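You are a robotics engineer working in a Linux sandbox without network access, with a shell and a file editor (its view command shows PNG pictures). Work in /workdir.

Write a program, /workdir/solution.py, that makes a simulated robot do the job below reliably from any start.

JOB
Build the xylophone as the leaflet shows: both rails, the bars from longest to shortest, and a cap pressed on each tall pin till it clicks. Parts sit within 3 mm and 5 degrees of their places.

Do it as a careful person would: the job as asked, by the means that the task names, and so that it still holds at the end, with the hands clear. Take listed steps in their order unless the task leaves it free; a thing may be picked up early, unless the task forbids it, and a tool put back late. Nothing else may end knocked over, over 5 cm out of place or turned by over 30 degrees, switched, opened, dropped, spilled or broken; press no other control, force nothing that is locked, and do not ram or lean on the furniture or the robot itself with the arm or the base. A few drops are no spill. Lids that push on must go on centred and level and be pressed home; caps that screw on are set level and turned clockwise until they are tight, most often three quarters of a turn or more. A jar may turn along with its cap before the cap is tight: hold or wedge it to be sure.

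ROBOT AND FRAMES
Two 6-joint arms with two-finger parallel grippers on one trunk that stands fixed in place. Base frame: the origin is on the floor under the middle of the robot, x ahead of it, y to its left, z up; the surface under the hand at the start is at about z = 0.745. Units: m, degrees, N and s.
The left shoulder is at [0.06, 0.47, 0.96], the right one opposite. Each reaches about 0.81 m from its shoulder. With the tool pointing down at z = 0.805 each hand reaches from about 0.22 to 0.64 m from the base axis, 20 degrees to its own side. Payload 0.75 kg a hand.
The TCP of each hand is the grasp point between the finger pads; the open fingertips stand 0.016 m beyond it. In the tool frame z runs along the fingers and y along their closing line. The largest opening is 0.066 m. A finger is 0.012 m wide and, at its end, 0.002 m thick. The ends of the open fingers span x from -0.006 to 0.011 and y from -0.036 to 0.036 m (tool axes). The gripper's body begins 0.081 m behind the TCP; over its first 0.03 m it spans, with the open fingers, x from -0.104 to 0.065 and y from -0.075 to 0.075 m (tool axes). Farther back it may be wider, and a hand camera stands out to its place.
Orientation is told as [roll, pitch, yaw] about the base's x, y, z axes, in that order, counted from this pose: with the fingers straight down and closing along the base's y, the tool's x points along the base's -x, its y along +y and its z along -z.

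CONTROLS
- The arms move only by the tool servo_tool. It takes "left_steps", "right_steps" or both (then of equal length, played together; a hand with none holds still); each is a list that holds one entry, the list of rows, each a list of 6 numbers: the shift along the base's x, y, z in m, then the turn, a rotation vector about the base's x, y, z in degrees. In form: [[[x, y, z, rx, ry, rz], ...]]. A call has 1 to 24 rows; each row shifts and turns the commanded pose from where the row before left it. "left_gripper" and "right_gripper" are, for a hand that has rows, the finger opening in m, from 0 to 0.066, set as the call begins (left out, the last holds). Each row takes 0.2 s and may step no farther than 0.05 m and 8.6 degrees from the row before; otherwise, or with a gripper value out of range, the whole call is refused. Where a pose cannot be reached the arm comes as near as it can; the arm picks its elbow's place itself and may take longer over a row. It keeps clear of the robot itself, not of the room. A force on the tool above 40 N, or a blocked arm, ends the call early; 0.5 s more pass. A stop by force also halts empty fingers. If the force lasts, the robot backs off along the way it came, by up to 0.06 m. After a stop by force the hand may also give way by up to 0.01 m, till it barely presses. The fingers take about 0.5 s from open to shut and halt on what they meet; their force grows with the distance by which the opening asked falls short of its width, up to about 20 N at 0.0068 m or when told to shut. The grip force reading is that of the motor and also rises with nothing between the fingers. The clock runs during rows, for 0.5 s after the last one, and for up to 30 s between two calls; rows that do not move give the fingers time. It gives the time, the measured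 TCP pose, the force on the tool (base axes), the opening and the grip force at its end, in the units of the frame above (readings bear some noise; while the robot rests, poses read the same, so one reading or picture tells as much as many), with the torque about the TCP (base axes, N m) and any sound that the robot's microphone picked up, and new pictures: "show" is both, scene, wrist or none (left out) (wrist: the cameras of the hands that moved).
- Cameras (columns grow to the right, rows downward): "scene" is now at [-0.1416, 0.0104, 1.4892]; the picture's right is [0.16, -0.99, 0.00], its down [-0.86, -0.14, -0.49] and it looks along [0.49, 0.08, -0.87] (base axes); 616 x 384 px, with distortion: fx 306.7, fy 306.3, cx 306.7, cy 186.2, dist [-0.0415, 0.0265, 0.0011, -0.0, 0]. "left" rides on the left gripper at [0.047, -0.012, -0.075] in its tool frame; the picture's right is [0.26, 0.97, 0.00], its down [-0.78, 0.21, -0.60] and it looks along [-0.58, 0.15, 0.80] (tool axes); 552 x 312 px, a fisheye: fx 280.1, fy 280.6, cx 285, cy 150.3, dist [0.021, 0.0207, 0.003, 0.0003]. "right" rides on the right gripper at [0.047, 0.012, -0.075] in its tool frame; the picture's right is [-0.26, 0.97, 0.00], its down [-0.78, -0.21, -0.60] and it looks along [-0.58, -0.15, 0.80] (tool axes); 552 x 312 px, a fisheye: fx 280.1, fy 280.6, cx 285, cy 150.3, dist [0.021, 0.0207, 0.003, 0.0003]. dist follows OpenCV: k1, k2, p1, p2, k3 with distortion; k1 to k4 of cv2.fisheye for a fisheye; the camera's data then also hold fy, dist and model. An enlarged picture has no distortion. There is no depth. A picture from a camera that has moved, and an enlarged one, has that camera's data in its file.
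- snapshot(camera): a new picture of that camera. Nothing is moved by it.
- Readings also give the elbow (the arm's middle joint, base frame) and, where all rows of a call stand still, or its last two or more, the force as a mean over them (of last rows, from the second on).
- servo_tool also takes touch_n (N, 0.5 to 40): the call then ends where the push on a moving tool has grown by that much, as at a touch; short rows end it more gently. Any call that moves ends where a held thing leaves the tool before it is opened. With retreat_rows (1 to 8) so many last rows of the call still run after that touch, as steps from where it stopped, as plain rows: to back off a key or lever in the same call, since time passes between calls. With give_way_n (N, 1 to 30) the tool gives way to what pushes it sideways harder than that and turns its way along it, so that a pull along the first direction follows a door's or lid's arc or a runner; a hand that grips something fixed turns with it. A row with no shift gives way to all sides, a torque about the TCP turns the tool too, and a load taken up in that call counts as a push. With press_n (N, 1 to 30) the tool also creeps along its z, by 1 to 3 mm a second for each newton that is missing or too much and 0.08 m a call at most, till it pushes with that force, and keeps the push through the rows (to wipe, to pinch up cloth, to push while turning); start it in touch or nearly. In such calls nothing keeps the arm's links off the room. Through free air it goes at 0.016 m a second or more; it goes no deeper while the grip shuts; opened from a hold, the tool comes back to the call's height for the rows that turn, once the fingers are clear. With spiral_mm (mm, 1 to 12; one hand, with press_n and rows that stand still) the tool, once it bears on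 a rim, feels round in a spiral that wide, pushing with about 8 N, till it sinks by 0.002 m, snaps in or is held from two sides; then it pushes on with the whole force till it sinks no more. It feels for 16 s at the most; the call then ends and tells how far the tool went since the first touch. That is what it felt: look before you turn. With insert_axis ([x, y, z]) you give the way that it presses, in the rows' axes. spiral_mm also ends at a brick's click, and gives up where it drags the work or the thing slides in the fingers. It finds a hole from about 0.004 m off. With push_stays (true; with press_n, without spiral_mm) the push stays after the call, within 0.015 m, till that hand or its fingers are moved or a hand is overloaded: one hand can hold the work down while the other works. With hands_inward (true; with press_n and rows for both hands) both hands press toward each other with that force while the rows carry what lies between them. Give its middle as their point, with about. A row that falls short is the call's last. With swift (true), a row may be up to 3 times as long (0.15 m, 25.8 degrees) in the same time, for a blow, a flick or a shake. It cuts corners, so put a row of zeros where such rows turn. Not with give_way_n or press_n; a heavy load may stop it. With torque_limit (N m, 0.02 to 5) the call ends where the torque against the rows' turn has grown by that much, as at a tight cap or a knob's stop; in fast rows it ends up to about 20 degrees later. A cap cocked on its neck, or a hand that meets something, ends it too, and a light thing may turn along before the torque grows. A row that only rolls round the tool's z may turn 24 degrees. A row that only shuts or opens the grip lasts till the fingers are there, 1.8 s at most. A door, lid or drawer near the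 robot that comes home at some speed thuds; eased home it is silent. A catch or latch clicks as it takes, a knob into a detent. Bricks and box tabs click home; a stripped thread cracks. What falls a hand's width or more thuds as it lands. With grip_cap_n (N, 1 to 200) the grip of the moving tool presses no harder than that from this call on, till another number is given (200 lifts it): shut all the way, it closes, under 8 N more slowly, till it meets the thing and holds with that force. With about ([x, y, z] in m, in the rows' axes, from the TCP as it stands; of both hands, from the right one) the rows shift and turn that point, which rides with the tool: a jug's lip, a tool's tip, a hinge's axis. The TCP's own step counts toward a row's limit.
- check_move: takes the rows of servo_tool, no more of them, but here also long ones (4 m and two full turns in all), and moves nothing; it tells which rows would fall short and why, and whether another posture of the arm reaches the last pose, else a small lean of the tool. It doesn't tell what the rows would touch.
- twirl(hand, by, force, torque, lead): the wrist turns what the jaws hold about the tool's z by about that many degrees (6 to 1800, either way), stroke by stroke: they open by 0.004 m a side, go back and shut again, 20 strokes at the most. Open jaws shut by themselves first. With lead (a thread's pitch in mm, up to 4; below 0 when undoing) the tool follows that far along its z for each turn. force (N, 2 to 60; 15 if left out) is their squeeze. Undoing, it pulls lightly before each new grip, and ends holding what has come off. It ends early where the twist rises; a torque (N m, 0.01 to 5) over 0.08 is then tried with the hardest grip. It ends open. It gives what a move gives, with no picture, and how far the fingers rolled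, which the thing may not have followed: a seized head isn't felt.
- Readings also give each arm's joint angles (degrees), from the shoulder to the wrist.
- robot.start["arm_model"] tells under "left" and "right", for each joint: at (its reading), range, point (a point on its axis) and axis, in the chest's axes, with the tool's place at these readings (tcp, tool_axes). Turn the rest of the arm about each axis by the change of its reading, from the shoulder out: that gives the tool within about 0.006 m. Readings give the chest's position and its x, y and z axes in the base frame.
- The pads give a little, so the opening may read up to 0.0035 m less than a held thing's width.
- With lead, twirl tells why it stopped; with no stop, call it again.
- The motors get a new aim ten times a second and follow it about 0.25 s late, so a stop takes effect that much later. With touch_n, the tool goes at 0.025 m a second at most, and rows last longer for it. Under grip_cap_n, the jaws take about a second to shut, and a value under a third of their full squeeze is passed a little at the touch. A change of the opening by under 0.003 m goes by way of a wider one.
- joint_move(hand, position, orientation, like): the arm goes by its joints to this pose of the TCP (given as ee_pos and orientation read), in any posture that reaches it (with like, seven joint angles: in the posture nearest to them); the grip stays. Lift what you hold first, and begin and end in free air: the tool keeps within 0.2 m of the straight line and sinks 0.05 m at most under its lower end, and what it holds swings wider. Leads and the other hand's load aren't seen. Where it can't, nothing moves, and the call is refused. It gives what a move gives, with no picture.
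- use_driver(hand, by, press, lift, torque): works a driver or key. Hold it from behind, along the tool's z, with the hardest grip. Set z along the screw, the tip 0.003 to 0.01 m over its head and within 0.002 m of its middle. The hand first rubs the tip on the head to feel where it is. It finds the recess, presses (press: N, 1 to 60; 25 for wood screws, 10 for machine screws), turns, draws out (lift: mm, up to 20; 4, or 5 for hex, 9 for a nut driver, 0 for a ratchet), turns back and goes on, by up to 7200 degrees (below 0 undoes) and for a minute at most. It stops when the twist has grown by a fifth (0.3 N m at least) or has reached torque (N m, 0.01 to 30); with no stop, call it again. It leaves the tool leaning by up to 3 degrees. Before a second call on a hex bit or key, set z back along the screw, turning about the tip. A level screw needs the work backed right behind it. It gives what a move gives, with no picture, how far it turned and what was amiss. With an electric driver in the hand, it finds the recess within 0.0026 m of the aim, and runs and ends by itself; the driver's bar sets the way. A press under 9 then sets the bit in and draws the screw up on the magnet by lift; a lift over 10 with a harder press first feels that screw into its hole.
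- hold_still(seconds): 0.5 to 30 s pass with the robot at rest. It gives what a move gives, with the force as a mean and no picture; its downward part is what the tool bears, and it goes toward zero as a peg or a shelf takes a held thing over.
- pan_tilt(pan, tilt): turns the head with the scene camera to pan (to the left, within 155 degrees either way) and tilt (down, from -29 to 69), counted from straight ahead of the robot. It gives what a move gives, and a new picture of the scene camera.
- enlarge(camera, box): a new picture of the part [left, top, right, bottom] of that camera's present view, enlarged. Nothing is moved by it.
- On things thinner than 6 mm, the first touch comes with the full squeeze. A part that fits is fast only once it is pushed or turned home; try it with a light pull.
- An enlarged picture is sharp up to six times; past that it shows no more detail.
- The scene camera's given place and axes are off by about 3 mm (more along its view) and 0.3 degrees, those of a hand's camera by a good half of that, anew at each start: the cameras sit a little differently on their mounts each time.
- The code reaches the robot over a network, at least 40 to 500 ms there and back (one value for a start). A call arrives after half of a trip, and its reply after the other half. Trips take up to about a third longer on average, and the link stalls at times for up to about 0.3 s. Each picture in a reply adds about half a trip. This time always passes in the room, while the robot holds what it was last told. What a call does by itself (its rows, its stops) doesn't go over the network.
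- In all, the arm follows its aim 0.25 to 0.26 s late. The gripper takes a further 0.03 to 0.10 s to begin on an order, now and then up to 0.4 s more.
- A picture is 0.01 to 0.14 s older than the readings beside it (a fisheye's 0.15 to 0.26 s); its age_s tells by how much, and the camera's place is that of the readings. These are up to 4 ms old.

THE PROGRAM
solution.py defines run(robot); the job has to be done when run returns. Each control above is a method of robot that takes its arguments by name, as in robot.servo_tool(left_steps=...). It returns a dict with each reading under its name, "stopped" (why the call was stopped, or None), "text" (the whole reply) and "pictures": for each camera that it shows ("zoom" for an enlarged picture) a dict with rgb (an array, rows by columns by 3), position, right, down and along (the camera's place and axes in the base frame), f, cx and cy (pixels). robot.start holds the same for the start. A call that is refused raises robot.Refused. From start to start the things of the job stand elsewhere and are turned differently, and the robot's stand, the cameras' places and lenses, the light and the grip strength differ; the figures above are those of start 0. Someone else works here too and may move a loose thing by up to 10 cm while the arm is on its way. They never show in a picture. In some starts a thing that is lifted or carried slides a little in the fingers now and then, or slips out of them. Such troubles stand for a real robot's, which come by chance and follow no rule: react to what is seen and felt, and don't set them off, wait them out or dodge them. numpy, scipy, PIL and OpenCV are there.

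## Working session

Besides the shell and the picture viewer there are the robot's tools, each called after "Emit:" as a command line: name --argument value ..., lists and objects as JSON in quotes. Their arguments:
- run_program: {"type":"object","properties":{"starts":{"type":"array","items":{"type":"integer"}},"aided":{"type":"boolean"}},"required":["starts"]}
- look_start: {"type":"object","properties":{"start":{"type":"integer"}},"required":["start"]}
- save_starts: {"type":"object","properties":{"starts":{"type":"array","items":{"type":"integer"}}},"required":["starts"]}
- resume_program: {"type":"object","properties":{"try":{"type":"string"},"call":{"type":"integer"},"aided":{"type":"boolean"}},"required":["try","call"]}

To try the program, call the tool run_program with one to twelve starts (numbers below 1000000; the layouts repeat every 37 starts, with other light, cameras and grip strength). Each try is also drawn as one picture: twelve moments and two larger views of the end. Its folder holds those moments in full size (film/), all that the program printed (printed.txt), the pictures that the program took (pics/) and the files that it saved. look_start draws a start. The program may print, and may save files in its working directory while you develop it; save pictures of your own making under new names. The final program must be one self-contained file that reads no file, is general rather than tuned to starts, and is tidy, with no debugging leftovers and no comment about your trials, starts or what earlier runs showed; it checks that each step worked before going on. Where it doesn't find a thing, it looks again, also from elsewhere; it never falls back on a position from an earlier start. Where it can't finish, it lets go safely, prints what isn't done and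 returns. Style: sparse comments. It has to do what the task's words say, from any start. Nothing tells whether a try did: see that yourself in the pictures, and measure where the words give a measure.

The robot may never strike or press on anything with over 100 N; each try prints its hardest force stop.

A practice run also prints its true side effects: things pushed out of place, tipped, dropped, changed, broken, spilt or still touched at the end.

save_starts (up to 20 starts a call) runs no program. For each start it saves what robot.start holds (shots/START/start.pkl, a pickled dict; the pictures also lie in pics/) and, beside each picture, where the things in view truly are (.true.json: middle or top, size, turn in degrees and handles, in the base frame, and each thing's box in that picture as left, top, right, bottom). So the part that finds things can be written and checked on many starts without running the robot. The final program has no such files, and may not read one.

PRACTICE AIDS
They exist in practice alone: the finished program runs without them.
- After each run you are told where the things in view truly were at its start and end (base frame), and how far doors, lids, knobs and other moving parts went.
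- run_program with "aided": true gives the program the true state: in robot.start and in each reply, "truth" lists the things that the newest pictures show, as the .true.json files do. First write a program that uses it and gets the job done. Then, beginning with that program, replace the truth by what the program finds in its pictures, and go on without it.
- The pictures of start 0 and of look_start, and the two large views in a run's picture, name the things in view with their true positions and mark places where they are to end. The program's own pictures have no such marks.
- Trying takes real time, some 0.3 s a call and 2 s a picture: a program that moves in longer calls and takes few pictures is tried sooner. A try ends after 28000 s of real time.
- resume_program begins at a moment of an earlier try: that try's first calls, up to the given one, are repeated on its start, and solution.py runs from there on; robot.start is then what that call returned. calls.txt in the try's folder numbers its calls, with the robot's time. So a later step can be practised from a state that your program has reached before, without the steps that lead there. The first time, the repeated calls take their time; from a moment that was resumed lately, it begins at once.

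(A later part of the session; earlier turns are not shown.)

Emit:
run_program --starts '[0,1,3,5,6,9,12,17]'

```text
start 0: the program ran to its end; ended at 1100 s after 481 calls; force stops 0; side effects: none; picture: runs/028_start0/film.png
truly, at the start (base frame, m): xylophone base middle [0.535, -0.02, 0.772], turned -90.0 degrees; walnut pin rail middle [0.365, -0.02, 0.776], turned -90.0 degrees; maple pin rail middle [0.418, -0.02, 0.771], turned -90.0 degrees; longest padauk bar middle [0.62, 0.287, 0.762], turned 65.0 degrees; second padauk bar middle [0.481, 0.276, 0.762], turned -90.0 degrees; third padauk bar middle [0.538, 0.273, 0.762], turned -90.0 degrees; fourth padauk bar middle [0.424, 0.269, 0.762], turned -90.0 degrees; fifth padauk bar middle [0.573, -0.36, 0.762], turned 79.0 degrees; sixth padauk bar middle [0.393, -0.408, 0.762], turned -12.0 degrees; seventh padauk bar middle [0.667, -0.332, 0.758], turned 122.0 degrees; shortest padauk bar middle [0.481, -0.294, 0.762], turned -90.0 degrees; pin cap middle [0.36, 0.184, 0.763], turned -157.0 degrees; pin cap middle [0.306, 0.03, 0.763], turned 110.0 degrees; pin cap middle [0.319, 0.14, 0.763], turned 66.0 degrees; pin cap middle [0.421, 0.389, 0.752], turned -180.0 degrees; pin cap middle [0.326, -0.05, 0.763], turned -55.0 degrees
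truly, at the end (base frame, m): xylophone base middle [0.534, -0.021, 0.772], turned -90.0 degrees; walnut pin rail middle [0.493, -0.021, 0.794], turned -87.0 degrees; maple pin rail middle [0.576, -0.021, 0.789], turned -93.0 degrees; longest padauk bar middle [0.536, 0.125, 0.8], turned 0.0 degrees; second padauk bar middle [0.388, 0.269, 0.771], turned -128.0 degrees; third padauk bar middle [0.538, 0.273, 0.762], turned -90.0 degrees; fourth padauk bar middle [0.424, 0.269, 0.762], turned -90.0 degrees; fifth padauk bar middle [0.573, -0.36, 0.762], turned 79.0 degrees; sixth padauk bar middle [0.393, -0.408, 0.762], turned -12.0 degrees; seventh padauk bar middle [0.667, -0.332, 0.758], turned 122.0 degrees; shortest padauk bar middle [0.481, -0.294, 0.762], turned -90.0 degrees; pin cap middle [0.36, 0.184, 0.763], turned -157.0 degrees; pin cap middle [0.306, 0.03, 0.763], turned 110.0 degrees; pin cap middle [0.319, 0.14, 0.763], turned 66.0 degrees; pin cap middle [0.421, 0.389, 0.752], turned -180.0 degrees; pin cap middle [0.326, -0.05, 0.763], turned -55.0 degrees
Looking again: the part slipped out of the fingers
Looking again: the next part is not found or not in reach
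Looking again: the next part is not found or not in reach
Looking again: the next part is not found or not in reach
Looking again: the next part is not found or not in reach
Looking again: the next part is not found or not in reach
Looking again: the next part is not found or not in reach
Looking again: the next part is not found or not in reach
Not fitted: bar 2, bar 3, bar 4, bar 5, bar 6, bar 7, bar 8, 8 of the caps

start 1: the program ran to its end; ended at 1321 s after 813 calls; force stops 2, the hardest at 40 N; side effects: none; picture: runs/028_start1/film.png
truly, at the start (base frame, m): xylophone base middle [0.585, 0.13, 0.772], turned -90.0 degrees; walnut pin rail middle [0.419, 0.101, 0.776], turned -86.0 degrees; maple pin rail middle [0.324, 0.131, 0.754], turned -89.0 degrees; longest padauk bar middle [0.665, 0.426, 0.762], turned 77.0 degrees; second padauk bar middle [0.531, 0.426, 0.762], turned -90.0 degrees; third padauk bar middle [0.588, 0.423, 0.762], turned -90.0 degrees; fourth padauk bar middle [0.44, 0.542, 0.76], turned 122.0 degrees; fifth padauk bar middle [0.599, -0.173, 0.762], turned 97.0 degrees; sixth padauk bar middle [0.474, -0.152, 0.762], turned -90.0 degrees; seventh padauk bar middle [0.652, -0.169, 0.762], turned -94.0 degrees; shortest padauk bar middle [0.531, -0.144, 0.762], turned -90.0 degrees; pin cap middle [0.718, 0.224, 0.752], turned 91.0 degrees; pin cap middle [0.433, 0.309, 0.763], turned 11.0 degrees; pin cap middle [0.367, 0.529, 0.763], turned 28.0 degrees; pin cap middle [0.423, -0.194, 0.763], turned -26.0 degrees; pin cap middle [0.336, -0.092, 0.752], turned 42.0 degrees
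truly, at the end (base frame, m): xylophone base middle [0.584, 0.13, 0.772], turned -90.0 degrees; walnut pin rail middle [0.542, 0.13, 0.794], turned -87.0 degrees; maple pin rail middle [0.626, 0.13, 0.789], turned 87.0 degrees; longest padauk bar middle [0.583, 0.277, 0.8], turned 179.0 degrees; second padauk bar middle [0.584, 0.236, 0.8], turned 0.0 degrees; third padauk bar middle [0.584, 0.193, 0.8], turned 0.0 degrees; fourth padauk bar middle [0.584, 0.151, 0.8], turned 0.0 degrees; fifth padauk bar middle [0.584, 0.109, 0.8], turned 180.0 degrees; sixth padauk bar middle [0.584, 0.067, 0.8], turned 0.0 degrees; seventh padauk bar middle [0.584, 0.026, 0.8], turned 180.0 degrees; shortest padauk bar middle [0.585, -0.017, 0.8], turned 180.0 degrees; pin cap middle [0.541, 0.151, 0.813], turned -101.0 degrees; pin cap middle [0.539, 0.193, 0.813], turned -9.0 degrees; pin cap middle [0.537, 0.235, 0.813], turned -21.0 degrees; pin cap middle [0.548, 0.025, 0.813], turned 5.0 degrees; pin cap middle [0.546, 0.067, 0.813], turned 32.0 degrees
Looking again: bar 2 is not where it was
Looking again: a cap does not click home
The xylophone is built.

start 3: the program ran to its end; ended at 1211 s after 681 calls; force stops 0; side effects: none; picture: runs/028_start3/film.png
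truly, at the start (base frame, m): xylophone base middle [0.592, 0.022, 0.772], turned -91.0 degrees; walnut pin rail middle [0.422, 0.025, 0.776], turned -91.0 degrees; maple pin rail middle [0.475, 0.024, 0.771], turned -91.0 degrees; longest padauk bar middle [0.378, 0.38, 0.762], turned -109.0 degrees; second padauk bar middle [0.543, 0.32, 0.762], turned -91.0 degrees; third padauk bar middle [0.598, 0.363, 0.762], turned 88.0 degrees; fourth padauk bar middle [0.485, 0.313, 0.762], turned -91.0 degrees; fifth padauk bar middle [0.376, -0.354, 0.762], turned 104.0 degrees; sixth padauk bar middle [0.585, -0.388, 0.759], turned -11.0 degrees; seventh padauk bar middle [0.717, -0.258, 0.759], turned 17.0 degrees; shortest padauk bar middle [0.523, -0.271, 0.762], turned 118.0 degrees; pin cap middle [0.339, -0.045, 0.752], turned 1.0 degrees; pin cap middle [0.506, 0.414, 0.763], turned 164.0 degrees; pin cap middle [0.699, 0.284, 0.763], turned 27.0 degrees; pin cap middle [0.376, 0.112, 0.763], turned 21.0 degrees; pin cap middle [0.445, -0.256, 0.763], turned 97.0 degrees
truly, at the end (base frame, m): xylophone base middle [0.567, 0.025, 0.772], turned -86.0 degrees; walnut pin rail middle [0.525, 0.022, 0.794], turned -83.0 degrees; maple pin rail middle [0.608, 0.028, 0.789], turned -89.0 degrees; longest padauk bar middle [0.555, 0.171, 0.8], turned -176.0 degrees; second padauk bar middle [0.558, 0.129, 0.8], turned 4.0 degrees; third padauk bar middle [0.561, 0.088, 0.8], turned -176.0 degrees; fourth padauk bar middle [0.565, 0.046, 0.8], turned 4.0 degrees; fifth padauk bar middle [0.568, 0.004, 0.8], turned 4.0 degrees; sixth padauk bar middle [0.571, -0.038, 0.8], turned 5.0 degrees; seventh padauk bar middle [0.574, -0.079, 0.8], turned 4.0 degrees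; shortest padauk bar middle [0.577, -0.122, 0.8], turned 4.0 degrees; pin cap middle [0.527, 0.002, 0.813], turned 85.0 degrees; pin cap middle [0.507, 0.169, 0.813], turned 140.0 degrees; pin cap middle [0.512, 0.127, 0.813], turned 33.0 degrees; pin cap middle [0.517, 0.085, 0.813], turned 26.0 degrees; pin cap middle [0.538, -0.082, 0.813], turned 31.0 degrees
Looking again: the base is not in sight
Looking again: the base is not in sight
Looking again: the fingers are stopped on their way down
Looking again: a cap is not where it was
The xylophone is built.

start 5: the program ran to its end; ended at 978 s after 630 calls; force stops 0; side effects: none; picture: runs/028_start5/film.png
truly, at the start (base frame, m): xylophone base middle [0.535, -0.02, 0.772], turned -90.0 degrees; walnut pin rail middle [0.365, -0.02, 0.776], turned -90.0 degrees; maple pin rail middle [0.418, -0.02, 0.771], turned -90.0 degrees; longest padauk bar middle [0.632, 0.372, 0.762], turned -78.0 degrees; second padauk bar middle [0.481, 0.276, 0.762], turned -90.0 degrees; third padauk bar middle [0.474, 0.407, 0.757], turned 14.0 degrees; fourth padauk bar middle [0.327, 0.248, 0.762], turned -94.0 degrees; fifth padauk bar middle [0.538, -0.305, 0.762], turned -90.0 degrees; sixth padauk bar middle [0.427, -0.332, 0.762], turned -176.0 degrees; seventh padauk bar middle [0.654, -0.337, 0.76], turned 136.0 degrees; shortest padauk bar middle [0.36, -0.44, 0.759], turned -141.0 degrees; pin cap middle [0.326, -0.069, 0.763], turned -138.0 degrees; pin cap middle [0.289, 0.039, 0.752], turned -94.0 degrees; pin cap middle [0.437, 0.332, 0.763], turned 159.0 degrees; pin cap middle [0.408, 0.279, 0.763], turned -50.0 degrees; pin cap middle [0.569, -0.405, 0.763], turned 69.0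 degrees
truly, at the end (base frame, m): xylophone base middle [0.533, -0.02, 0.772], turned -90.0 degrees; walnut pin rail middle [0.491, -0.019, 0.794], turned -88.0 degrees; maple pin rail middle [0.575, -0.02, 0.789], turned -93.0 degrees; longest padauk bar middle [0.534, 0.127, 0.8], turned -1.0 degrees; second padauk bar middle [0.533, 0.086, 0.8], turned -1.0 degrees; third padauk bar middle [0.533, 0.042, 0.8], turned 179.0 degrees; fourth padauk bar middle [0.533, 0.0, 0.8], turned 179.0 degrees; fifth padauk bar middle [0.532, -0.041, 0.8], turned 180.0 degrees; sixth padauk bar middle [0.532, -0.083, 0.8], turned 0.0 degrees; seventh padauk bar middle [0.532, -0.124, 0.8], turned 179.0 degrees; shortest padauk bar middle [0.531, -0.166, 0.8], turned 0.0 degrees; pin cap middle [0.495, -0.124, 0.813], turned 131.0 degrees; pin cap middle [0.489, 0.044, 0.813], turned -158.0 degrees; pin cap middle [0.485, 0.128, 0.813], turned 139.0 degrees; pin cap middle [0.487, 0.086, 0.813], turned -71.0 degrees; pin cap middle [0.494, -0.082, 0.813], turned 30.0 degrees
Looking again: a cap is not where it was
The xylophone is built.

start 6: the program ran to its end; ended at 1093 s after 672 calls; force stops 0; side effects: none; picture: runs/028_start6/film.png
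truly, at the start (base frame, m): xylophone base middle [0.534, 0.004, 0.772], turned -92.0 degrees; walnut pin rail middle [0.364, 0.01, 0.776], turned -92.0 degrees; maple pin rail middle [0.417, 0.008, 0.771], turned -92.0 degrees; longest padauk bar middle [0.604, 0.302, 0.762], turned -92.0 degrees; second padauk bar middle [0.49, 0.302, 0.762], turned -92.0 degrees; third padauk bar middle [0.549, 0.36, 0.762], turned -93.0 degrees; fourth padauk bar middle [0.433, 0.296, 0.762], turned -92.0 degrees; fifth padauk bar middle [0.536, -0.297, 0.762], turned 158.0 degrees; sixth padauk bar middle [0.296, -0.33, 0.762], turned -79.0 degrees; seventh padauk bar middle [0.65, -0.318, 0.756], turned -100.0 degrees; shortest padauk bar middle [0.465, -0.402, 0.758], turned -2.0 degrees; pin cap middle [0.289, 0.074, 0.752], turned 90.0 degrees; pin cap middle [0.405, 0.445, 0.752], turned -98.0 degrees; pin cap middle [0.332, 0.365, 0.763], turned 147.0 degrees; pin cap middle [0.315, 0.034, 0.763], turned -70.0 degrees; pin cap middle [0.282, -0.195, 0.752], turned -4.0 degrees
truly, at the end (base frame, m): xylophone base middle [0.534, 0.004, 0.772], turned -92.0 degrees; walnut pin rail middle [0.492, 0.006, 0.794], turned -89.0 degrees; maple pin rail middle [0.576, 0.003, 0.789], turned -95.0 degrees; longest padauk bar middle [0.539, 0.151, 0.8], turned -2.0 degrees; second padauk bar middle [0.537, 0.109, 0.8], turned -2.0 degrees; third padauk bar middle [0.536, 0.067, 0.8], turned -2.0 degrees; fourth padauk bar middle [0.535, 0.025, 0.8], turned -2.0 degrees; fifth padauk bar middle [0.534, -0.016, 0.8], turned 178.0 degrees; sixth padauk bar middle [0.532, -0.059, 0.8], turned 178.0 degrees; seventh padauk bar middle [0.531, -0.1, 0.8], turned 178.0 degrees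; shortest padauk bar middle [0.53, -0.142, 0.8], turned 178.0 degrees; pin cap middle [0.491, 0.069, 0.813], turned -129.0 degrees; pin cap middle [0.49, 0.153, 0.813], turned -127.0 degrees; pin cap middle [0.491, 0.111, 0.813], turned 95.0 degrees; pin cap middle [0.492, 0.027, 0.813], turned -131.0 degrees; pin cap middle [0.493, -0.015, 0.813], turned 24.0 degrees
Looking again: bar 2 is not where it was
Looking again: a cap is not where it was
The xylophone is built.

start 9: the program ran to its end; ended at 1204 s after 625 calls; force stops 0; side effects: none; picture: runs/028_start9/film.png
truly, at the start (base frame, m): xylophone base middle [0.535, 0.03, 0.772], turned -90.0 degrees; walnut pin rail middle [0.325, 0.014, 0.776], turned 80.0 degrees; maple pin rail middle [0.418, 0.03, 0.771], turned -90.0 degrees; longest padauk bar middle [0.595, 0.33, 0.762], turned -90.0 degrees; second padauk bar middle [0.328, 0.398, 0.762], turned -88.0 degrees; third padauk bar middle [0.521, 0.371, 0.762], turned -79.0 degrees; fourth padauk bar middle [0.424, 0.319, 0.762], turned -90.0 degrees; fifth padauk bar middle [0.538, -0.255, 0.762], turned -90.0 degrees; sixth padauk bar middle [0.408, -0.402, 0.751], turned 174.0 degrees; seventh padauk bar middle [0.651, -0.278, 0.76], turned 134.0 degrees; shortest padauk bar middle [0.481, -0.244, 0.762], turned -90.0 degrees; pin cap middle [0.386, 0.138, 0.763], turned 2.0 degrees; pin cap middle [0.484, 0.24, 0.763], turned -4.0 degrees; pin cap middle [0.383, 0.412, 0.763], turned -20.0 degrees; pin cap middle [0.661, 0.287, 0.752], turned 61.0 degrees; pin cap middle [0.408, -0.345, 0.763], turned 62.0 degrees
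truly, at the end (base frame, m): xylophone base middle [0.536, 0.03, 0.772], turned -90.0 degrees; walnut pin rail middle [0.494, 0.031, 0.794], turned 93.0 degrees; maple pin rail middle [0.577, 0.03, 0.789], turned -93.0 degrees; longest padauk bar middle [0.535, 0.177, 0.8], turned 0.0 degrees; second padauk bar middle [0.535, 0.135, 0.8], turned 180.0 degrees; third padauk bar middle [0.535, 0.093, 0.8], turned 0.0 degrees; fourth padauk bar middle [0.535, 0.051, 0.8], turned 0.0 degrees; fifth padauk bar middle [0.535, 0.009, 0.8], turned 179.0 degrees; sixth padauk bar middle [0.535, -0.033, 0.8], turned -1.0 degrees; seventh padauk bar middle [0.535, -0.075, 0.8], turned 179.0 degrees; shortest padauk bar middle [0.535, -0.117, 0.8], turned 180.0 degrees; pin cap middle [0.487, 0.178, 0.813], turned 2.0 degrees; pin cap middle [0.493, 0.052, 0.813], turned -14.0 degrees; pin cap middle [0.489, 0.136, 0.813], turned -55.0 degrees; pin cap middle [0.491, 0.094, 0.813], turned 61.0 degrees; pin cap middle [0.499, -0.074, 0.813], turned 2.0 degrees
Looking again: the fingers are stopped on their way down
The xylophone is built.

start 12: the program ran to its end; ended at 1105 s after 629 calls; force stops 0; side effects: none; picture: runs/028_start12/film.png
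truly, at the start (base frame, m): xylophone base middle [0.522, 0.011, 0.772], turned -91.0 degrees; walnut pin rail middle [0.352, 0.014, 0.776], turned -91.0 degrees; maple pin rail middle [0.405, 0.013, 0.771], turned -91.0 degrees; longest padauk bar middle [0.587, 0.31, 0.762], turned -91.0 degrees; second padauk bar middle [0.473, 0.308, 0.762], turned -91.0 degrees; third padauk bar middle [0.53, 0.304, 0.762], turned -91.0 degrees; fourth padauk bar middle [0.416, 0.302, 0.762], turned -91.0 degrees; fifth padauk bar middle [0.52, -0.274, 0.762], turned -91.0 degrees; sixth padauk bar middle [0.406, -0.268, 0.762], turned -91.0 degrees; seventh padauk bar middle [0.626, -0.27, 0.761], turned 134.0 degrees; shortest padauk bar middle [0.462, -0.339, 0.762], turned 88.0 degrees; pin cap middle [0.296, 0.178, 0.763], turned -135.0 degrees; pin cap middle [0.562, 0.421, 0.752], turned -57.0 degrees; pin cap middle [0.313, 0.05, 0.763], turned -54.0 degrees; pin cap middle [0.33, 0.347, 0.763], turned -44.0 degrees; pin cap middle [0.46, -0.206, 0.763], turned -93.0 degrees
truly, at the end (base frame, m): xylophone base middle [0.52, 0.011, 0.772], turned -91.0 degrees; walnut pin rail middle [0.479, 0.012, 0.794], turned -88.0 degrees; maple pin rail middle [0.562, 0.011, 0.789], turned -94.0 degrees; longest padauk bar middle [0.523, 0.158, 0.8], turned -1.0 degrees; second padauk bar middle [0.523, 0.116, 0.8], turned -2.0 degrees; third padauk bar middle [0.522, 0.073, 0.8], turned -1.0 degrees; fourth padauk bar middle [0.521, 0.032, 0.8], turned -1.0 degrees; fifth padauk bar middle [0.52, -0.01, 0.8], turned 179.0 degrees; sixth padauk bar middle [0.519, -0.051, 0.8], turned 179.0 degrees; seventh padauk bar middle [0.518, -0.094, 0.8], turned 179.0 degrees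; shortest padauk bar middle [0.517, -0.136, 0.8], turned -1.0 degrees; pin cap middle [0.478, 0.033, 0.813], turned 154.0 degrees; pin cap middle [0.476, 0.117, 0.813], turned 41.0 degrees; pin cap middle [0.479, -0.009, 0.813], turned 154.0 degrees; pin cap middle [0.477, 0.075, 0.813], turned -95.0 degrees; pin cap middle [0.482, -0.093, 0.813], turned -94.0 degrees
Looking again: bar 7 is not where it was
The xylophone is built.

start 17: the program ran to its end; ended at 615 s after 329 calls; force stops 0; side effects: none; picture: runs/028_start17/film.png
truly, at the start (base frame, m): xylophone base middle [0.535, -0.02, 0.772], turned -90.0 degrees; walnut pin rail middle [0.365, -0.02, 0.776], turned -90.0 degrees; maple pin rail middle [0.418, -0.02, 0.771], turned -90.0 degrees; longest padauk bar middle [0.602, 0.323, 0.762], turned 92.0 degrees; second padauk bar middle [0.481, 0.276, 0.762], turned -90.0 degrees; third padauk bar middle [0.294, 0.388, 0.758], turned -99.0 degrees; fourth padauk bar middle [0.424, 0.269, 0.762], turned -90.0 degrees; fifth padauk bar middle [0.538, -0.305, 0.762], turned -90.0 degrees; sixth padauk bar middle [0.424, -0.302, 0.762], turned -90.0 degrees; seventh padauk bar middle [0.382, -0.434, 0.759], turned -165.0 degrees; shortest padauk bar middle [0.481, -0.294, 0.762], turned -90.0 degrees; pin cap middle [0.67, 0.12, 0.752], turned 37.0 degrees; pin cap middle [0.291, 0.126, 0.752], turned 51.0 degrees; pin cap middle [0.331, 0.242, 0.763], turned 165.0 degrees; pin cap middle [0.517, -0.412, 0.763], turned 46.0 degrees; pin cap middle [0.309, -0.302, 0.763], turned -84.0 degrees
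truly, at the end (base frame, m): xylophone base middle [0.534, -0.021, 0.772], turned -90.0 degrees; walnut pin rail middle [0.492, -0.02, 0.794], turned -88.0 degrees; maple pin rail middle [0.575, -0.021, 0.789], turned -93.0 degrees; longest padauk bar middle [0.535, 0.126, 0.8], turned 179.0 degrees; second padauk bar middle [0.536, 0.084, 0.8], turned 0.0 degrees; third padauk bar middle [0.294, 0.388, 0.758], turned -99.0 degrees; fourth padauk bar middle [0.424, 0.269, 0.762], turned -90.0 degrees; fifth padauk bar middle [0.538, -0.305, 0.762], turned -90.0 degrees; sixth padauk bar middle [0.424, -0.302, 0.762], turned -90.0 degrees; seventh padauk bar middle [0.382, -0.434, 0.758], turned -165.0 degrees; shortest padauk bar middle [0.481, -0.294, 0.762], turned -90.0 degrees; pin cap middle [0.322, -0.02, 0.763], turned 138.0 degrees; pin cap middle [0.291, 0.126, 0.752], turned 51.0 degrees; pin cap middle [0.331, 0.242, 0.763], turned 165.0 degrees; pin cap middle [0.517, -0.412, 0.763], turned 46.0 degrees; pin cap middle [0.309, -0.302, 0.763], turned -84.0 degrees
Looking again: the left arm does not get there
Looking again: the left arm does not get there
Looking again: the left arm does not get there
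Looking again: the left arm does not get there
Looking again: the left arm does not get there
Looking again: the left arm does not get there
Looking again: the left arm does not get there
Looking again: the left arm does not get there
Not fitted: bar 3, bar 4, bar 5, bar 6, bar 7, bar 8, 8 of the caps
```

```bash
cd /workdir; ls; wc -l src/*; ls runs | tail -20
```

```text
__pycache__
exp
lay.py
lay2.py
mk.sh
mont.py
pics
runs
shots
solution.py
src
start0
    89 src/a_geom.py
    96 src/b_parts.py
   244 src/c_vision.py
   217 src/d_arm.py
   139 src/e_world.py
   366 src/f_survey.py
   242 src/g_plan.py
   603 src/h_job.py
    69 src/z_debug.py
  2065 total
026_start18
026_start19
026_start3
026_start4
026_start6
026_start8
027_start12
027_start14
027_start18
027_start19
027_start5
027_start9
028_start0
028_start1
028_start12
028_start17
028_start3
028_start5
028_start6
028_start9
```

```bash
cd /workdir; cat src/a_geom.py src/b_parts.py src/c_vision.py
```

```text
"""Builds the xylophone kit: two rails, eight bars and eight caps."""
from itertools import product

import numpy as np
import cv2
from scipy.optimize import linear_sum_assignment, linprog
from scipy.spatial.transform import Rotation

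DEG = np.pi / 180
MM = 1e-3
EX, EY, EZ = np.eye(3)


class Trouble(Exception):
    """A step did not work."""


# ---------------------------------------------------------------- poses

def unit(v):
    return np.asarray(v, float) / (np.linalg.norm(v) + 1e-12)


def rot(w):
    return cv2.Rodrigues(np.asarray(w, float))[0]


def rotvec(R):
    return Rotation.from_matrix(R).as_rotvec()


def swing(a, b):
    """The least turn that takes the direction a to b."""
    axis = np.cross(a, b)
    if np.linalg.norm(axis) < 1e-6:
        axis = np.cross(a, EX if abs(a[0]) < 0.9 else EY)
    return rot(unit(axis) * np.arctan2(np.linalg.norm(np.cross(a, b)), a @ b))


def pose(p=(0, 0, 0), R=None):
    T = np.eye(4)
    T[:3, 3] = p
    if R is not None:
        T[:3, :3] = R
    return T


def inv(T):
    return pose(-T[:3, :3].T @ T[:3, 3], T[:3, :3].T)


def apply(T, P):
    return np.asarray(P, float) @ T[:3, :3].T + T[:3, 3]


def spread(poses, P):
    """The points P under each of a stack of poses."""
    return P @ np.swapaxes(poses[:, :3, :3], 1, 2) + poses[:, None, :3, 3]


def nudge(T, d):
    """T shifted by d[:3] and turned by d[3:], both in its own axes."""
    return T @ pose(d[:3], rot(d[3:]))


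def offset(A, B):
    D = inv(A) @ B
    return np.r_[D[:3, 3], rotvec(D[:3, :3])]


def shifted(T, d):
    return pose(d) @ T


def turned(T, w, about):
    R = rot(w)
    return pose(about - R @ about, R) @ T


def flat(p, yaw):
    return pose(p, rot(EZ * yaw))


def heading(v):
    return np.arctan2(v[1], v[0])


def wrap(a):
    return (a + np.pi) % (2 * np.pi) - np.pi


# ---------------------------------------------------------------- the kit

TABLE, MAT = 0.745, 0.756
PITCH = 42.05 * MM
PIN_U = (np.arange(8) - 3.5) * PITCH
HOLE_U = 3 * PITCH
RAIL_L, RAIL_W, RAIL_H = 331.6 * MM, 18 * MM, 18 * MM
PAD_TOP = 20 * MM
WOODS = ("maple", "walnut")
PIN_TOP = {"maple": 31 * MM, "walnut": 40 * MM}
BASE_H, DOWEL_TOP = 18 * MM, 32 * MM
BAR_L = (176 - 7.4 * np.arange(8)) * MM
BAR_W, BAR_H = 26 * MM, 12 * MM
BAR_HOLE = 0.277 * BAR_L
CAP_R, CAP_H = 7 * MM, 13.5 * MM
SLANT = np.arctan2(BAR_HOLE[0] - BAR_HOLE[7], 7 * 42 * MM)


def ring(x, y, z, r, n=16):
    a = np.arange(n) * 2 * np.pi / n
    return np.c_[x + r * np.cos(a), y + r * np.sin(a), np.full(n, z)]


def block(x, y, z0, z1, lx, ly, cuts=2):
    return np.array([[x + a * lx, y + b * ly, z] for a in np.linspace(-0.5, 0.5, cuts)
                     for b in (-0.5, 0.5) for z in (z0, z1)])


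def peg(x, y, z0, z1, r, dome):
    return np.vstack([ring(x, y, z0, r), ring(x, y, z1 - dome, r),
                      ring(x, y, z1 - 0.3 * dome, r - 0.3 * dome), ring(x, y, z1, max(r - dome, 0.1 * r))])


def moved(T, shapes):
    return [(kind, apply(T, V)) for kind, V in shapes]


def rail_place(name):
    """A rail's pose on the base (base axes: x to the far side, y to the wide end)."""
    side = 1 if name == "maple" else -1
    return flat([side * BAR_HOLE.mean(), 0, BASE_H], np.pi / 2 - side * SLANT)


def bar_place(i):
    return pose([0, (3.5 - i) * 42 * MM, BASE_H + PAD_TOP])


def cap_place(i):
    return pose(apply(rail_place("walnut"), [PIN_U[7 - i], 0, PAD_TOP + BAR_H]))


def pin_tip():
    return peg(0, 0, 0, PIN_TOP["walnut"] - PAD_TOP - BAR_H - 0.7 * MM, 2.2 * MM, 1.2 * MM)


def dowel(name, end):
    return apply(rail_place(name), [end * HOLE_U, 0, 0])


def base_outline():
    corners = [(sx * w, sy * 168.8 * MM) for sx in (-1, 1) for sy, w in ((1, 61.9 * MM), (-1, 44.1 * MM))]
    rim = cv2.convexHull(np.vstack([ring(x, y, 0, 10.7 * MM, 32)[:, :2] for x, y in corners]).astype(np.float32))[:, 0]
    mids = [a + (b - a) * t for a, b in zip(rim, np.roll(rim, 1, 0)) if np.linalg.norm(a - b) > 0.05
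            for t in np.linspace(0.1, 0.9, 9)]
    rim = np.vstack([rim, mids])
    return np.vstack([np.c_[rim, np.full(len(rim), z)] for z in (1.2 * MM, BASE_H - 0.2 * MM)])


def base_shapes(bare=WOODS):
    pegs = [("dowel", peg(*dowel(n, e), DOWEL_TOP, 4.1 * MM, 1.8 * MM)) for n in bare for e in (-1, 1)]
    return [("wood", base_outline())] + pegs


def felt_shapes(size):
    t = np.linspace(-0.5, 0.5, 31)[:, None]
    sides = [np.c_[t, 0 * t + e] for e in (-0.5, 0.5)] + [np.c_[0 * t + e, t] for e in (-0.5, 0.5)]
    return [("felt", np.pad(np.vstack(sides) * size, ((0, 0), (0, 1))))]


def rail_shapes(name):
    out = [(name, block(0, 0, 0, RAIL_H, RAIL_L, RAIL_W, 12))]
    out += [("hole", ring(e * HOLE_U, 0, RAIL_H, 4.5 * MM)) for e in (-1, 1)]
    out += [("green", block(u, 0, RAIL_H, PAD_TOP - 0.4 * MM, 21.8 * MM, 13.5 * MM)) for u in PIN_U]
    return out + [("brass", peg(u, 0, PAD_TOP, PIN_TOP[name] - 0.7 * MM, 2.2 * MM, 1.2 * MM)) for u in PIN_U]


def bar_shapes(i):
    holes = [("hole", ring(e * BAR_HOLE[i], 0, BAR_H - 0.2 * MM, 3.5 * MM)) for e in (-1, 1)]
    return [("red", block(0, 0, 0, BAR_H - 0.25 * MM, BAR_L[i] - 0.4 * MM, BAR_W - 0.5 * MM, 8))] + holes


def cap_shapes():
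    profile = np.array([(0, 6.85), (0.4, 7.05), (7.8, 7.05), (10.3, 6.8), (12, 5.6), (13.1, 4.3), (13.5, 2.5)]) * MM
    return [("black", np.vstack([ring(0, 0, z, r, 24) for z, r in profile]))]


# ---------------------------------------------------------------- vision

FELT = np.array([0.957, 1.052, 0.991])


class View:
    """An enlarged (pinhole) picture and the pose of its camera."""

    def __init__(self, pic):
        self.rgb = np.asarray(pic["rgb"])[..., :3]
        self.f, self.c = float(pic["f"]), np.array([pic["cx"], pic["cy"]], float)
        u, _, vt = np.linalg.svd(np.array([pic["right"], pic["down"], pic["along"]], float).T)
        self.told = pose(pic["position"], u @ vt)
        self.T = self.told
        self.h, self.w = self.rgb.shape[:2]
        self.img = cv2.GaussianBlur(self.rgb.astype(np.float32), (0, 0), 0.7)
        self.hidden = np.zeros((self.h, self.w), np.uint8)

    def pixels(self, P):
        return P[..., :2] / np.maximum(P[..., 2:], 1e-4) * self.f + self.c

    def project(self, P):
        return self.pixels(apply(inv(self.T), P))

    def ray(self, uv):
        uv = np.asarray(uv, float)
        return np.concatenate([(uv - self.c) / self.f, np.ones(uv.shape[:-1] + (1,))], -1) @ self.T[:3, :3].T

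    def on_plane(self, uv, z):
        d = self.ray(uv)
        return self.T[:3, 3] + d * (z - self.T[2, 3]) / d[..., 2:]

    def inside(self, uv, margin=0):
        return np.all((uv >= margin) & (uv <= np.array([self.w, self.h]) - 1 - margin), -1)

    def sample(self, img, uv, how=cv2.INTER_LINEAR):
        uv = np.asarray(uv, np.float32)
        return cv2.remap(img, uv[..., 0], uv[..., 1], how, borderMode=cv2.BORDER_REPLICATE)

    def balance(self, gain=None):
        """Takes out the camera's colour cast; without a gain, it is found from the mat's felt."""
        if gain is None:
            x, y = np.meshgrid(np.linspace(0.33, 0.6, 50), np.linspace(-0.35, 0.35, 120))
            uv = self.project(np.dstack([x, y, np.full_like(x, MAT)]))
            colours = self.sample(self.img, uv)[self.inside(uv) & (self.sample(self.hidden, uv, cv2.INTER_NEAREST) == 0)]
            rg = tints(colours)[0]
            usual = np.median(colours[rg <= np.percentile(rg, 40)], 0) + 1e-3
            gain = np.clip(FELT * usual.mean() / usual, 0.8, 1.25).astype(np.float32)
        self.img *= gain
        return gain

    def paint(self, mask, V, value=1):
        """Fills the outline of a convex body given in the camera's axes."""
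        V = V[V[:, 2] > 0.004]
        if len(V) > 2:
            hull = cv2.convexHull(np.clip(self.pixels(V), -2e4, 2e4).astype(np.float32))
            cv2.fillConvexPoly(mask, np.round(hull * 8).astype(np.int32), value, shift=3)
        return mask


def tints(c):
    """Red-green balance, warmth and log brightness of colours."""
    s = c.sum(-1) + 12
    return (c[..., 0] - c[..., 1]) / s, (c[..., 0] - c[..., 2]) / s, np.log(s)


def ramp(x, lo, hi):
    return np.clip((x - lo) / (hi - lo), 0, 1)


def edge_score(kind, a, b):
    """How well colours a (inside) and b (outside) fit the outline of that kind of thing."""
    (rg, warm, lum), (rg2, warm2, lum2) = tints(a), tints(b)
    if kind == "red":
        return ramp(rg, 0.12, 0.2) * ramp(rg - rg2, 0.03, 0.3) * ramp(rg2, 0.3, 0.2)
    if kind == "green":
        return ramp(-rg, 0.07, 0.14) * ramp(rg2 - rg, 0.04, 0.3)
    if kind == "hole":
        return ramp(lum2 - lum, 0.1, 0.8) * ramp(rg2, -0.02, 0.02)
    if kind == "black":
        return ramp(lum2 - lum, 0.1, 0.9) * ramp(np.abs(rg), 0.14, 0.08)
    if kind == "brass":
        return ramp(warm, 0.14, 0.25) * ramp(np.maximum(warm - warm2, rg2 - rg), 0.03, 0.35) * ramp(rg, 0.26, 0.2)
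    if kind == "felt":
        return ramp(warm2 - warm, 0.02, 0.08) * ramp(lum2 - lum, 0.05, 0.3) * ramp(np.abs(rg + 0.025), 0.06, 0.04) * ramp(rg2, 0.14, 0.1)
    if kind == "dowel":
        return ramp(rg - rg2, 0.008, 0.06) * ramp(warm2, 0.02, 0.06)
    if kind == "walnut":
        return ramp(rg, 0.03, 0.07) * ramp(rg, 0.26, 0.2) * np.maximum(ramp(lum2 - lum, 0.1, 0.9), ramp(rg - rg2, 0.04, 0.16))
    return ramp(warm, 0.04, 0.08) * ramp(warm - warm2, 0.03, 0.16) * ramp(rg, 0.16, 0.12)


def outline(view, C, shapes, cover=(), step=5.0):
    """Points on the visible outlines of shapes posed at C in the camera: (kind, points, normals, width)."""
    out = []
    blocked = view.hidden.copy()
    for V in cover:
        view.paint(blocked, V)
    layer = np.zeros_like(blocked)
    seen = []
    for k, (kind, V) in enumerate(shapes):
        P = apply(C, V)
        front = P[:, 2] > 0.012
        if front.sum() < 3:
            continue
        uv = view.pixels(P[front])
        if (uv.max(0) < 0).any() or (uv.min(0) > [view.w, view.h]).any():
            continue
        seen.append((k, kind, V[front], P[front], uv))
        view.paint(layer, P, k + 1)
    for k, kind, V, P, uv in (entry for entry in seen if entry[1]):
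        i = cv2.convexHull(uv.astype(np.float32), returnPoints=False)[:, 0]
        j = np.roll(i, -1)
        d = uv[j] - uv[i]
        length = np.linalg.norm(d, axis=1) + 1e-9
        run = np.r_[0, np.cumsum(length)]
        width = 4 * cv2.contourArea(uv[i].astype(np.float32)) / run[-1]
        s = np.arange(0.5, min(run[-1], 4e4), min(step, run[-1] / 12) * (2 if width > 60 and run[-1] > 500 else 1))
        e = np.clip(np.searchsorted(run, s) - 1, 0, len(i) - 1)
        t = (s - run[e]) / length[e]
        za, zb = P[i[e], 2], P[j[e], 2]
        t = (t * za / (t * za + (1 - t) * zb))[:, None]
        X = V[i[e]] * (1 - t) + V[j[e]] * t
        at = view.pixels(apply(C, X))
        n = d[e, ::-1] * [1, -1] / length[e, None]
        n *= np.sign(((at - uv[i].mean(0)) * n).sum(1))[:, None]
        ok = view.inside(at, 3)
        for side in (-1.5, 1.5):
            x, y = np.clip(np.round(at + side * n), 0, [view.w - 1, view.h - 1]).astype(int).T
            ok &= (blocked[y, x] == 0) & ((layer[y, x] <= k + 1) | (side > 0))
        if ok.any():
            out.append((kind, X[ok], n[ok], width))
    return out


def find_edges(view, C, lines, reach):
    """Looks along each normal for the edge; gives points, normals, pixels, weights and kinds."""
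    found = []
    for kind in {line[0] for line in lines}:
        X, n = (np.vstack([line[k] for line in lines if line[0] == kind]) for k in (1, 2))
        at = view.pixels(apply(C, X))
        r = int(np.ceil(reach))
        s = np.arange(-r - 3, r + 4)
        colours = view.sample(view.img, at[:, None] + s[:, None] * n[:, None])
        score = edge_score(kind, colours[:, 1:-5], colours[:, 5:-1])
        jump = np.linalg.norm(colours[:, 2:-4] - colours[:, 4:-2], axis=2)
        score = score * (0.6 + 0.4 * jump / (jump.max(1, keepdims=True) + 1e-6))
        best = (score * (1 - 0.4 * (s[3:-3] / (r + 1)) ** 2)).argmax(1)
        rows = np.arange(len(X))
        near = colours[rows[:, None], best[:, None] + np.arange(7)]
        span = near[:, 0] - near[:, -1]
        part = ((near - near[:, -1:]) * span[:, None]).sum(2) / ((span ** 2).sum(1, keepdims=True) + 1e-6)
        fine = np.clip(np.clip(part, 0, 1).sum(1) - 3.5, -1.5, 1.5)
        uv = at + (s[3:-3][best] + fine)[:, None] * n
        x, y = np.clip(np.round(uv), 0, [view.w - 1, view.h - 1]).astype(int).T
        weight = ramp(score[rows, best], 0.08, 0.4) * (view.hidden[y, x] == 0) * view.inside(uv, 2)
        found.append((X, n, uv, weight, np.full(len(X), kind)))
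    return [np.concatenate(column) for column in zip(*found)]


class Fit:
    def __init__(self, C, info, share, count, rms):
        self.C, self.info, self.share, self.count, self.rms = C, info, share, count, rms
        self.T, self.doubt, self.kinds = None, 0.0, {}

    def good(self, share=0.5, count=25):
        return self.share >= share and self.count >= count

    def worth(self):
        return self.share * (1 - 0.25 * min(self.rms, 1.3) ** 2) - self.doubt


def fit_pose(view, C, shapes, sigma, reach=(10, 5, 3, 2), cover=(), prior=None):
    """Pose in the camera that lays the shapes' outlines on the picture's edges, held to a prior by sigma."""
    prior = C if prior is None else prior
    hold = np.diag(1 / np.asarray(sigma, float) ** 2)
    result = Fit(C, np.zeros((6, 6)), 0.0, 0, 9.0)
    for r in reach:
        lines = outline(view, C, shapes, cover)
        if not lines:
            return result
        X, n, uv, weight, kinds = find_edges(view, C, lines, r)
        for scale in (max(0.5 * r, 0.8), max(0.3 * r, 0.7), max(0.2 * r, 0.6), max(0.2 * r, 0.6)):
            P = apply(C, X)
            miss = ((view.pixels(P) - uv) * n).sum(1)
            g = np.c_[n, -(n * P[:, :2]).sum(1) / P[:, 2]] * (view.f / P[:, 2:]) @ C[:3, :3]
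            J = np.c_[g, np.cross(X, g)]
            w = weight / (1 + (miss / scale) ** 2) ** 2 / 4.0
            info = J.T @ (J * w[:, None])
            C = nudge(C, -np.linalg.solve(info + hold, J.T @ (w * miss) + hold @ offset(prior, C)))
        hit = (np.abs(miss) < 1.3) & (weight > 0.2)
        result = Fit(C, info, hit.mean(), int(hit.sum()), float(np.sqrt(np.mean(miss[hit] ** 2))) if hit.any() else 9.0)
        result.kinds = {kind: hit[kinds == kind].mean() for kind in set(kinds)}
    return result


def locate(view, T, shapes, about, sigma, far, cover=()):
    """Fits shapes that lie within far (m) of the pose T; sigma holds for the point about, in their axes."""
    C = inv(view.T) @ T @ pose(about)
    first = np.clip(far * view.f / np.linalg.norm(C[:3, 3]), 4, 36)
    reach = np.geomspace(first, 2, int(2 * np.log(first)) + 1)
    fit = fit_pose(view, C, moved(pose(-np.asarray(about)), shapes), sigma, reach, cover)
    fit.T = view.T @ fit.C @ pose(-np.asarray(about))
    return fit


def colour_masks(img):
    rg, warm, lum = tints(img)
    return {"red": ramp(rg, 0.17, 0.23), "green": ramp(-rg, 0.09, 0.15),
            "wood": ramp(warm, 0.05, 0.09) * ramp(rg, 0.17, 0.13)}


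def aim(view, C, shapes, angle, spins=(0,), cover=()):
    """Coarse search: the turn of the camera, up to angle, that best lays the shapes on like colours."""
    k = 3
    size = (view.w // k, view.h // k)
    blocked = view.hidden.copy()
    for V in cover:
        view.paint(blocked, V)
    free = cv2.resize((blocked == 0).astype(np.float32), size, interpolation=cv2.INTER_AREA)
    masks = colour_masks(cv2.resize(view.img, size, interpolation=cv2.INTER_AREA))
    pad = int(np.tan(angle) * view.f / k) + 1
    best = (-np.inf, C)
    for spin in spins:
        D = pose(R=rot(EZ * spin)) @ C
        total = 0
        for kind, gain in (("red", 1.0), ("green", 2.0), ("wood", 0.25)):
            drawn = np.zeros((view.h, view.w), np.uint8)
            for other, V in shapes:
                view.paint(drawn, apply(D, V), int(other == kind or (kind == "wood" and other in ("maple", "walnut", "dowel"))))
            if drawn.any():
                drawn = cv2.resize(drawn.astype(np.float32), size, interpolation=cv2.INTER_AREA)
                drawn = drawn - 0.8 * cv2.blur(drawn, (15, 15))
                seen = np.pad(((masks[kind] - 0.3) * free).astype(np.float32), pad)
                total = total + gain * cv2.matchTemplate(seen, drawn, cv2.TM_CCORR)
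        if np.ndim(total):
            y, x = np.unravel_index(total.argmax(), total.shape)
            if total[y, x] > best[0]:
                middle = np.array([view.w, view.h]) / 2
                a, b = (unit(np.r_[(m - view.c) / view.f, 1]) for m in (middle, middle + k * (np.array([x, y]) - pad)))
                best = (total[y, x], pose(R=rot(np.cross(a, b))) @ D)
    return best[1]
```

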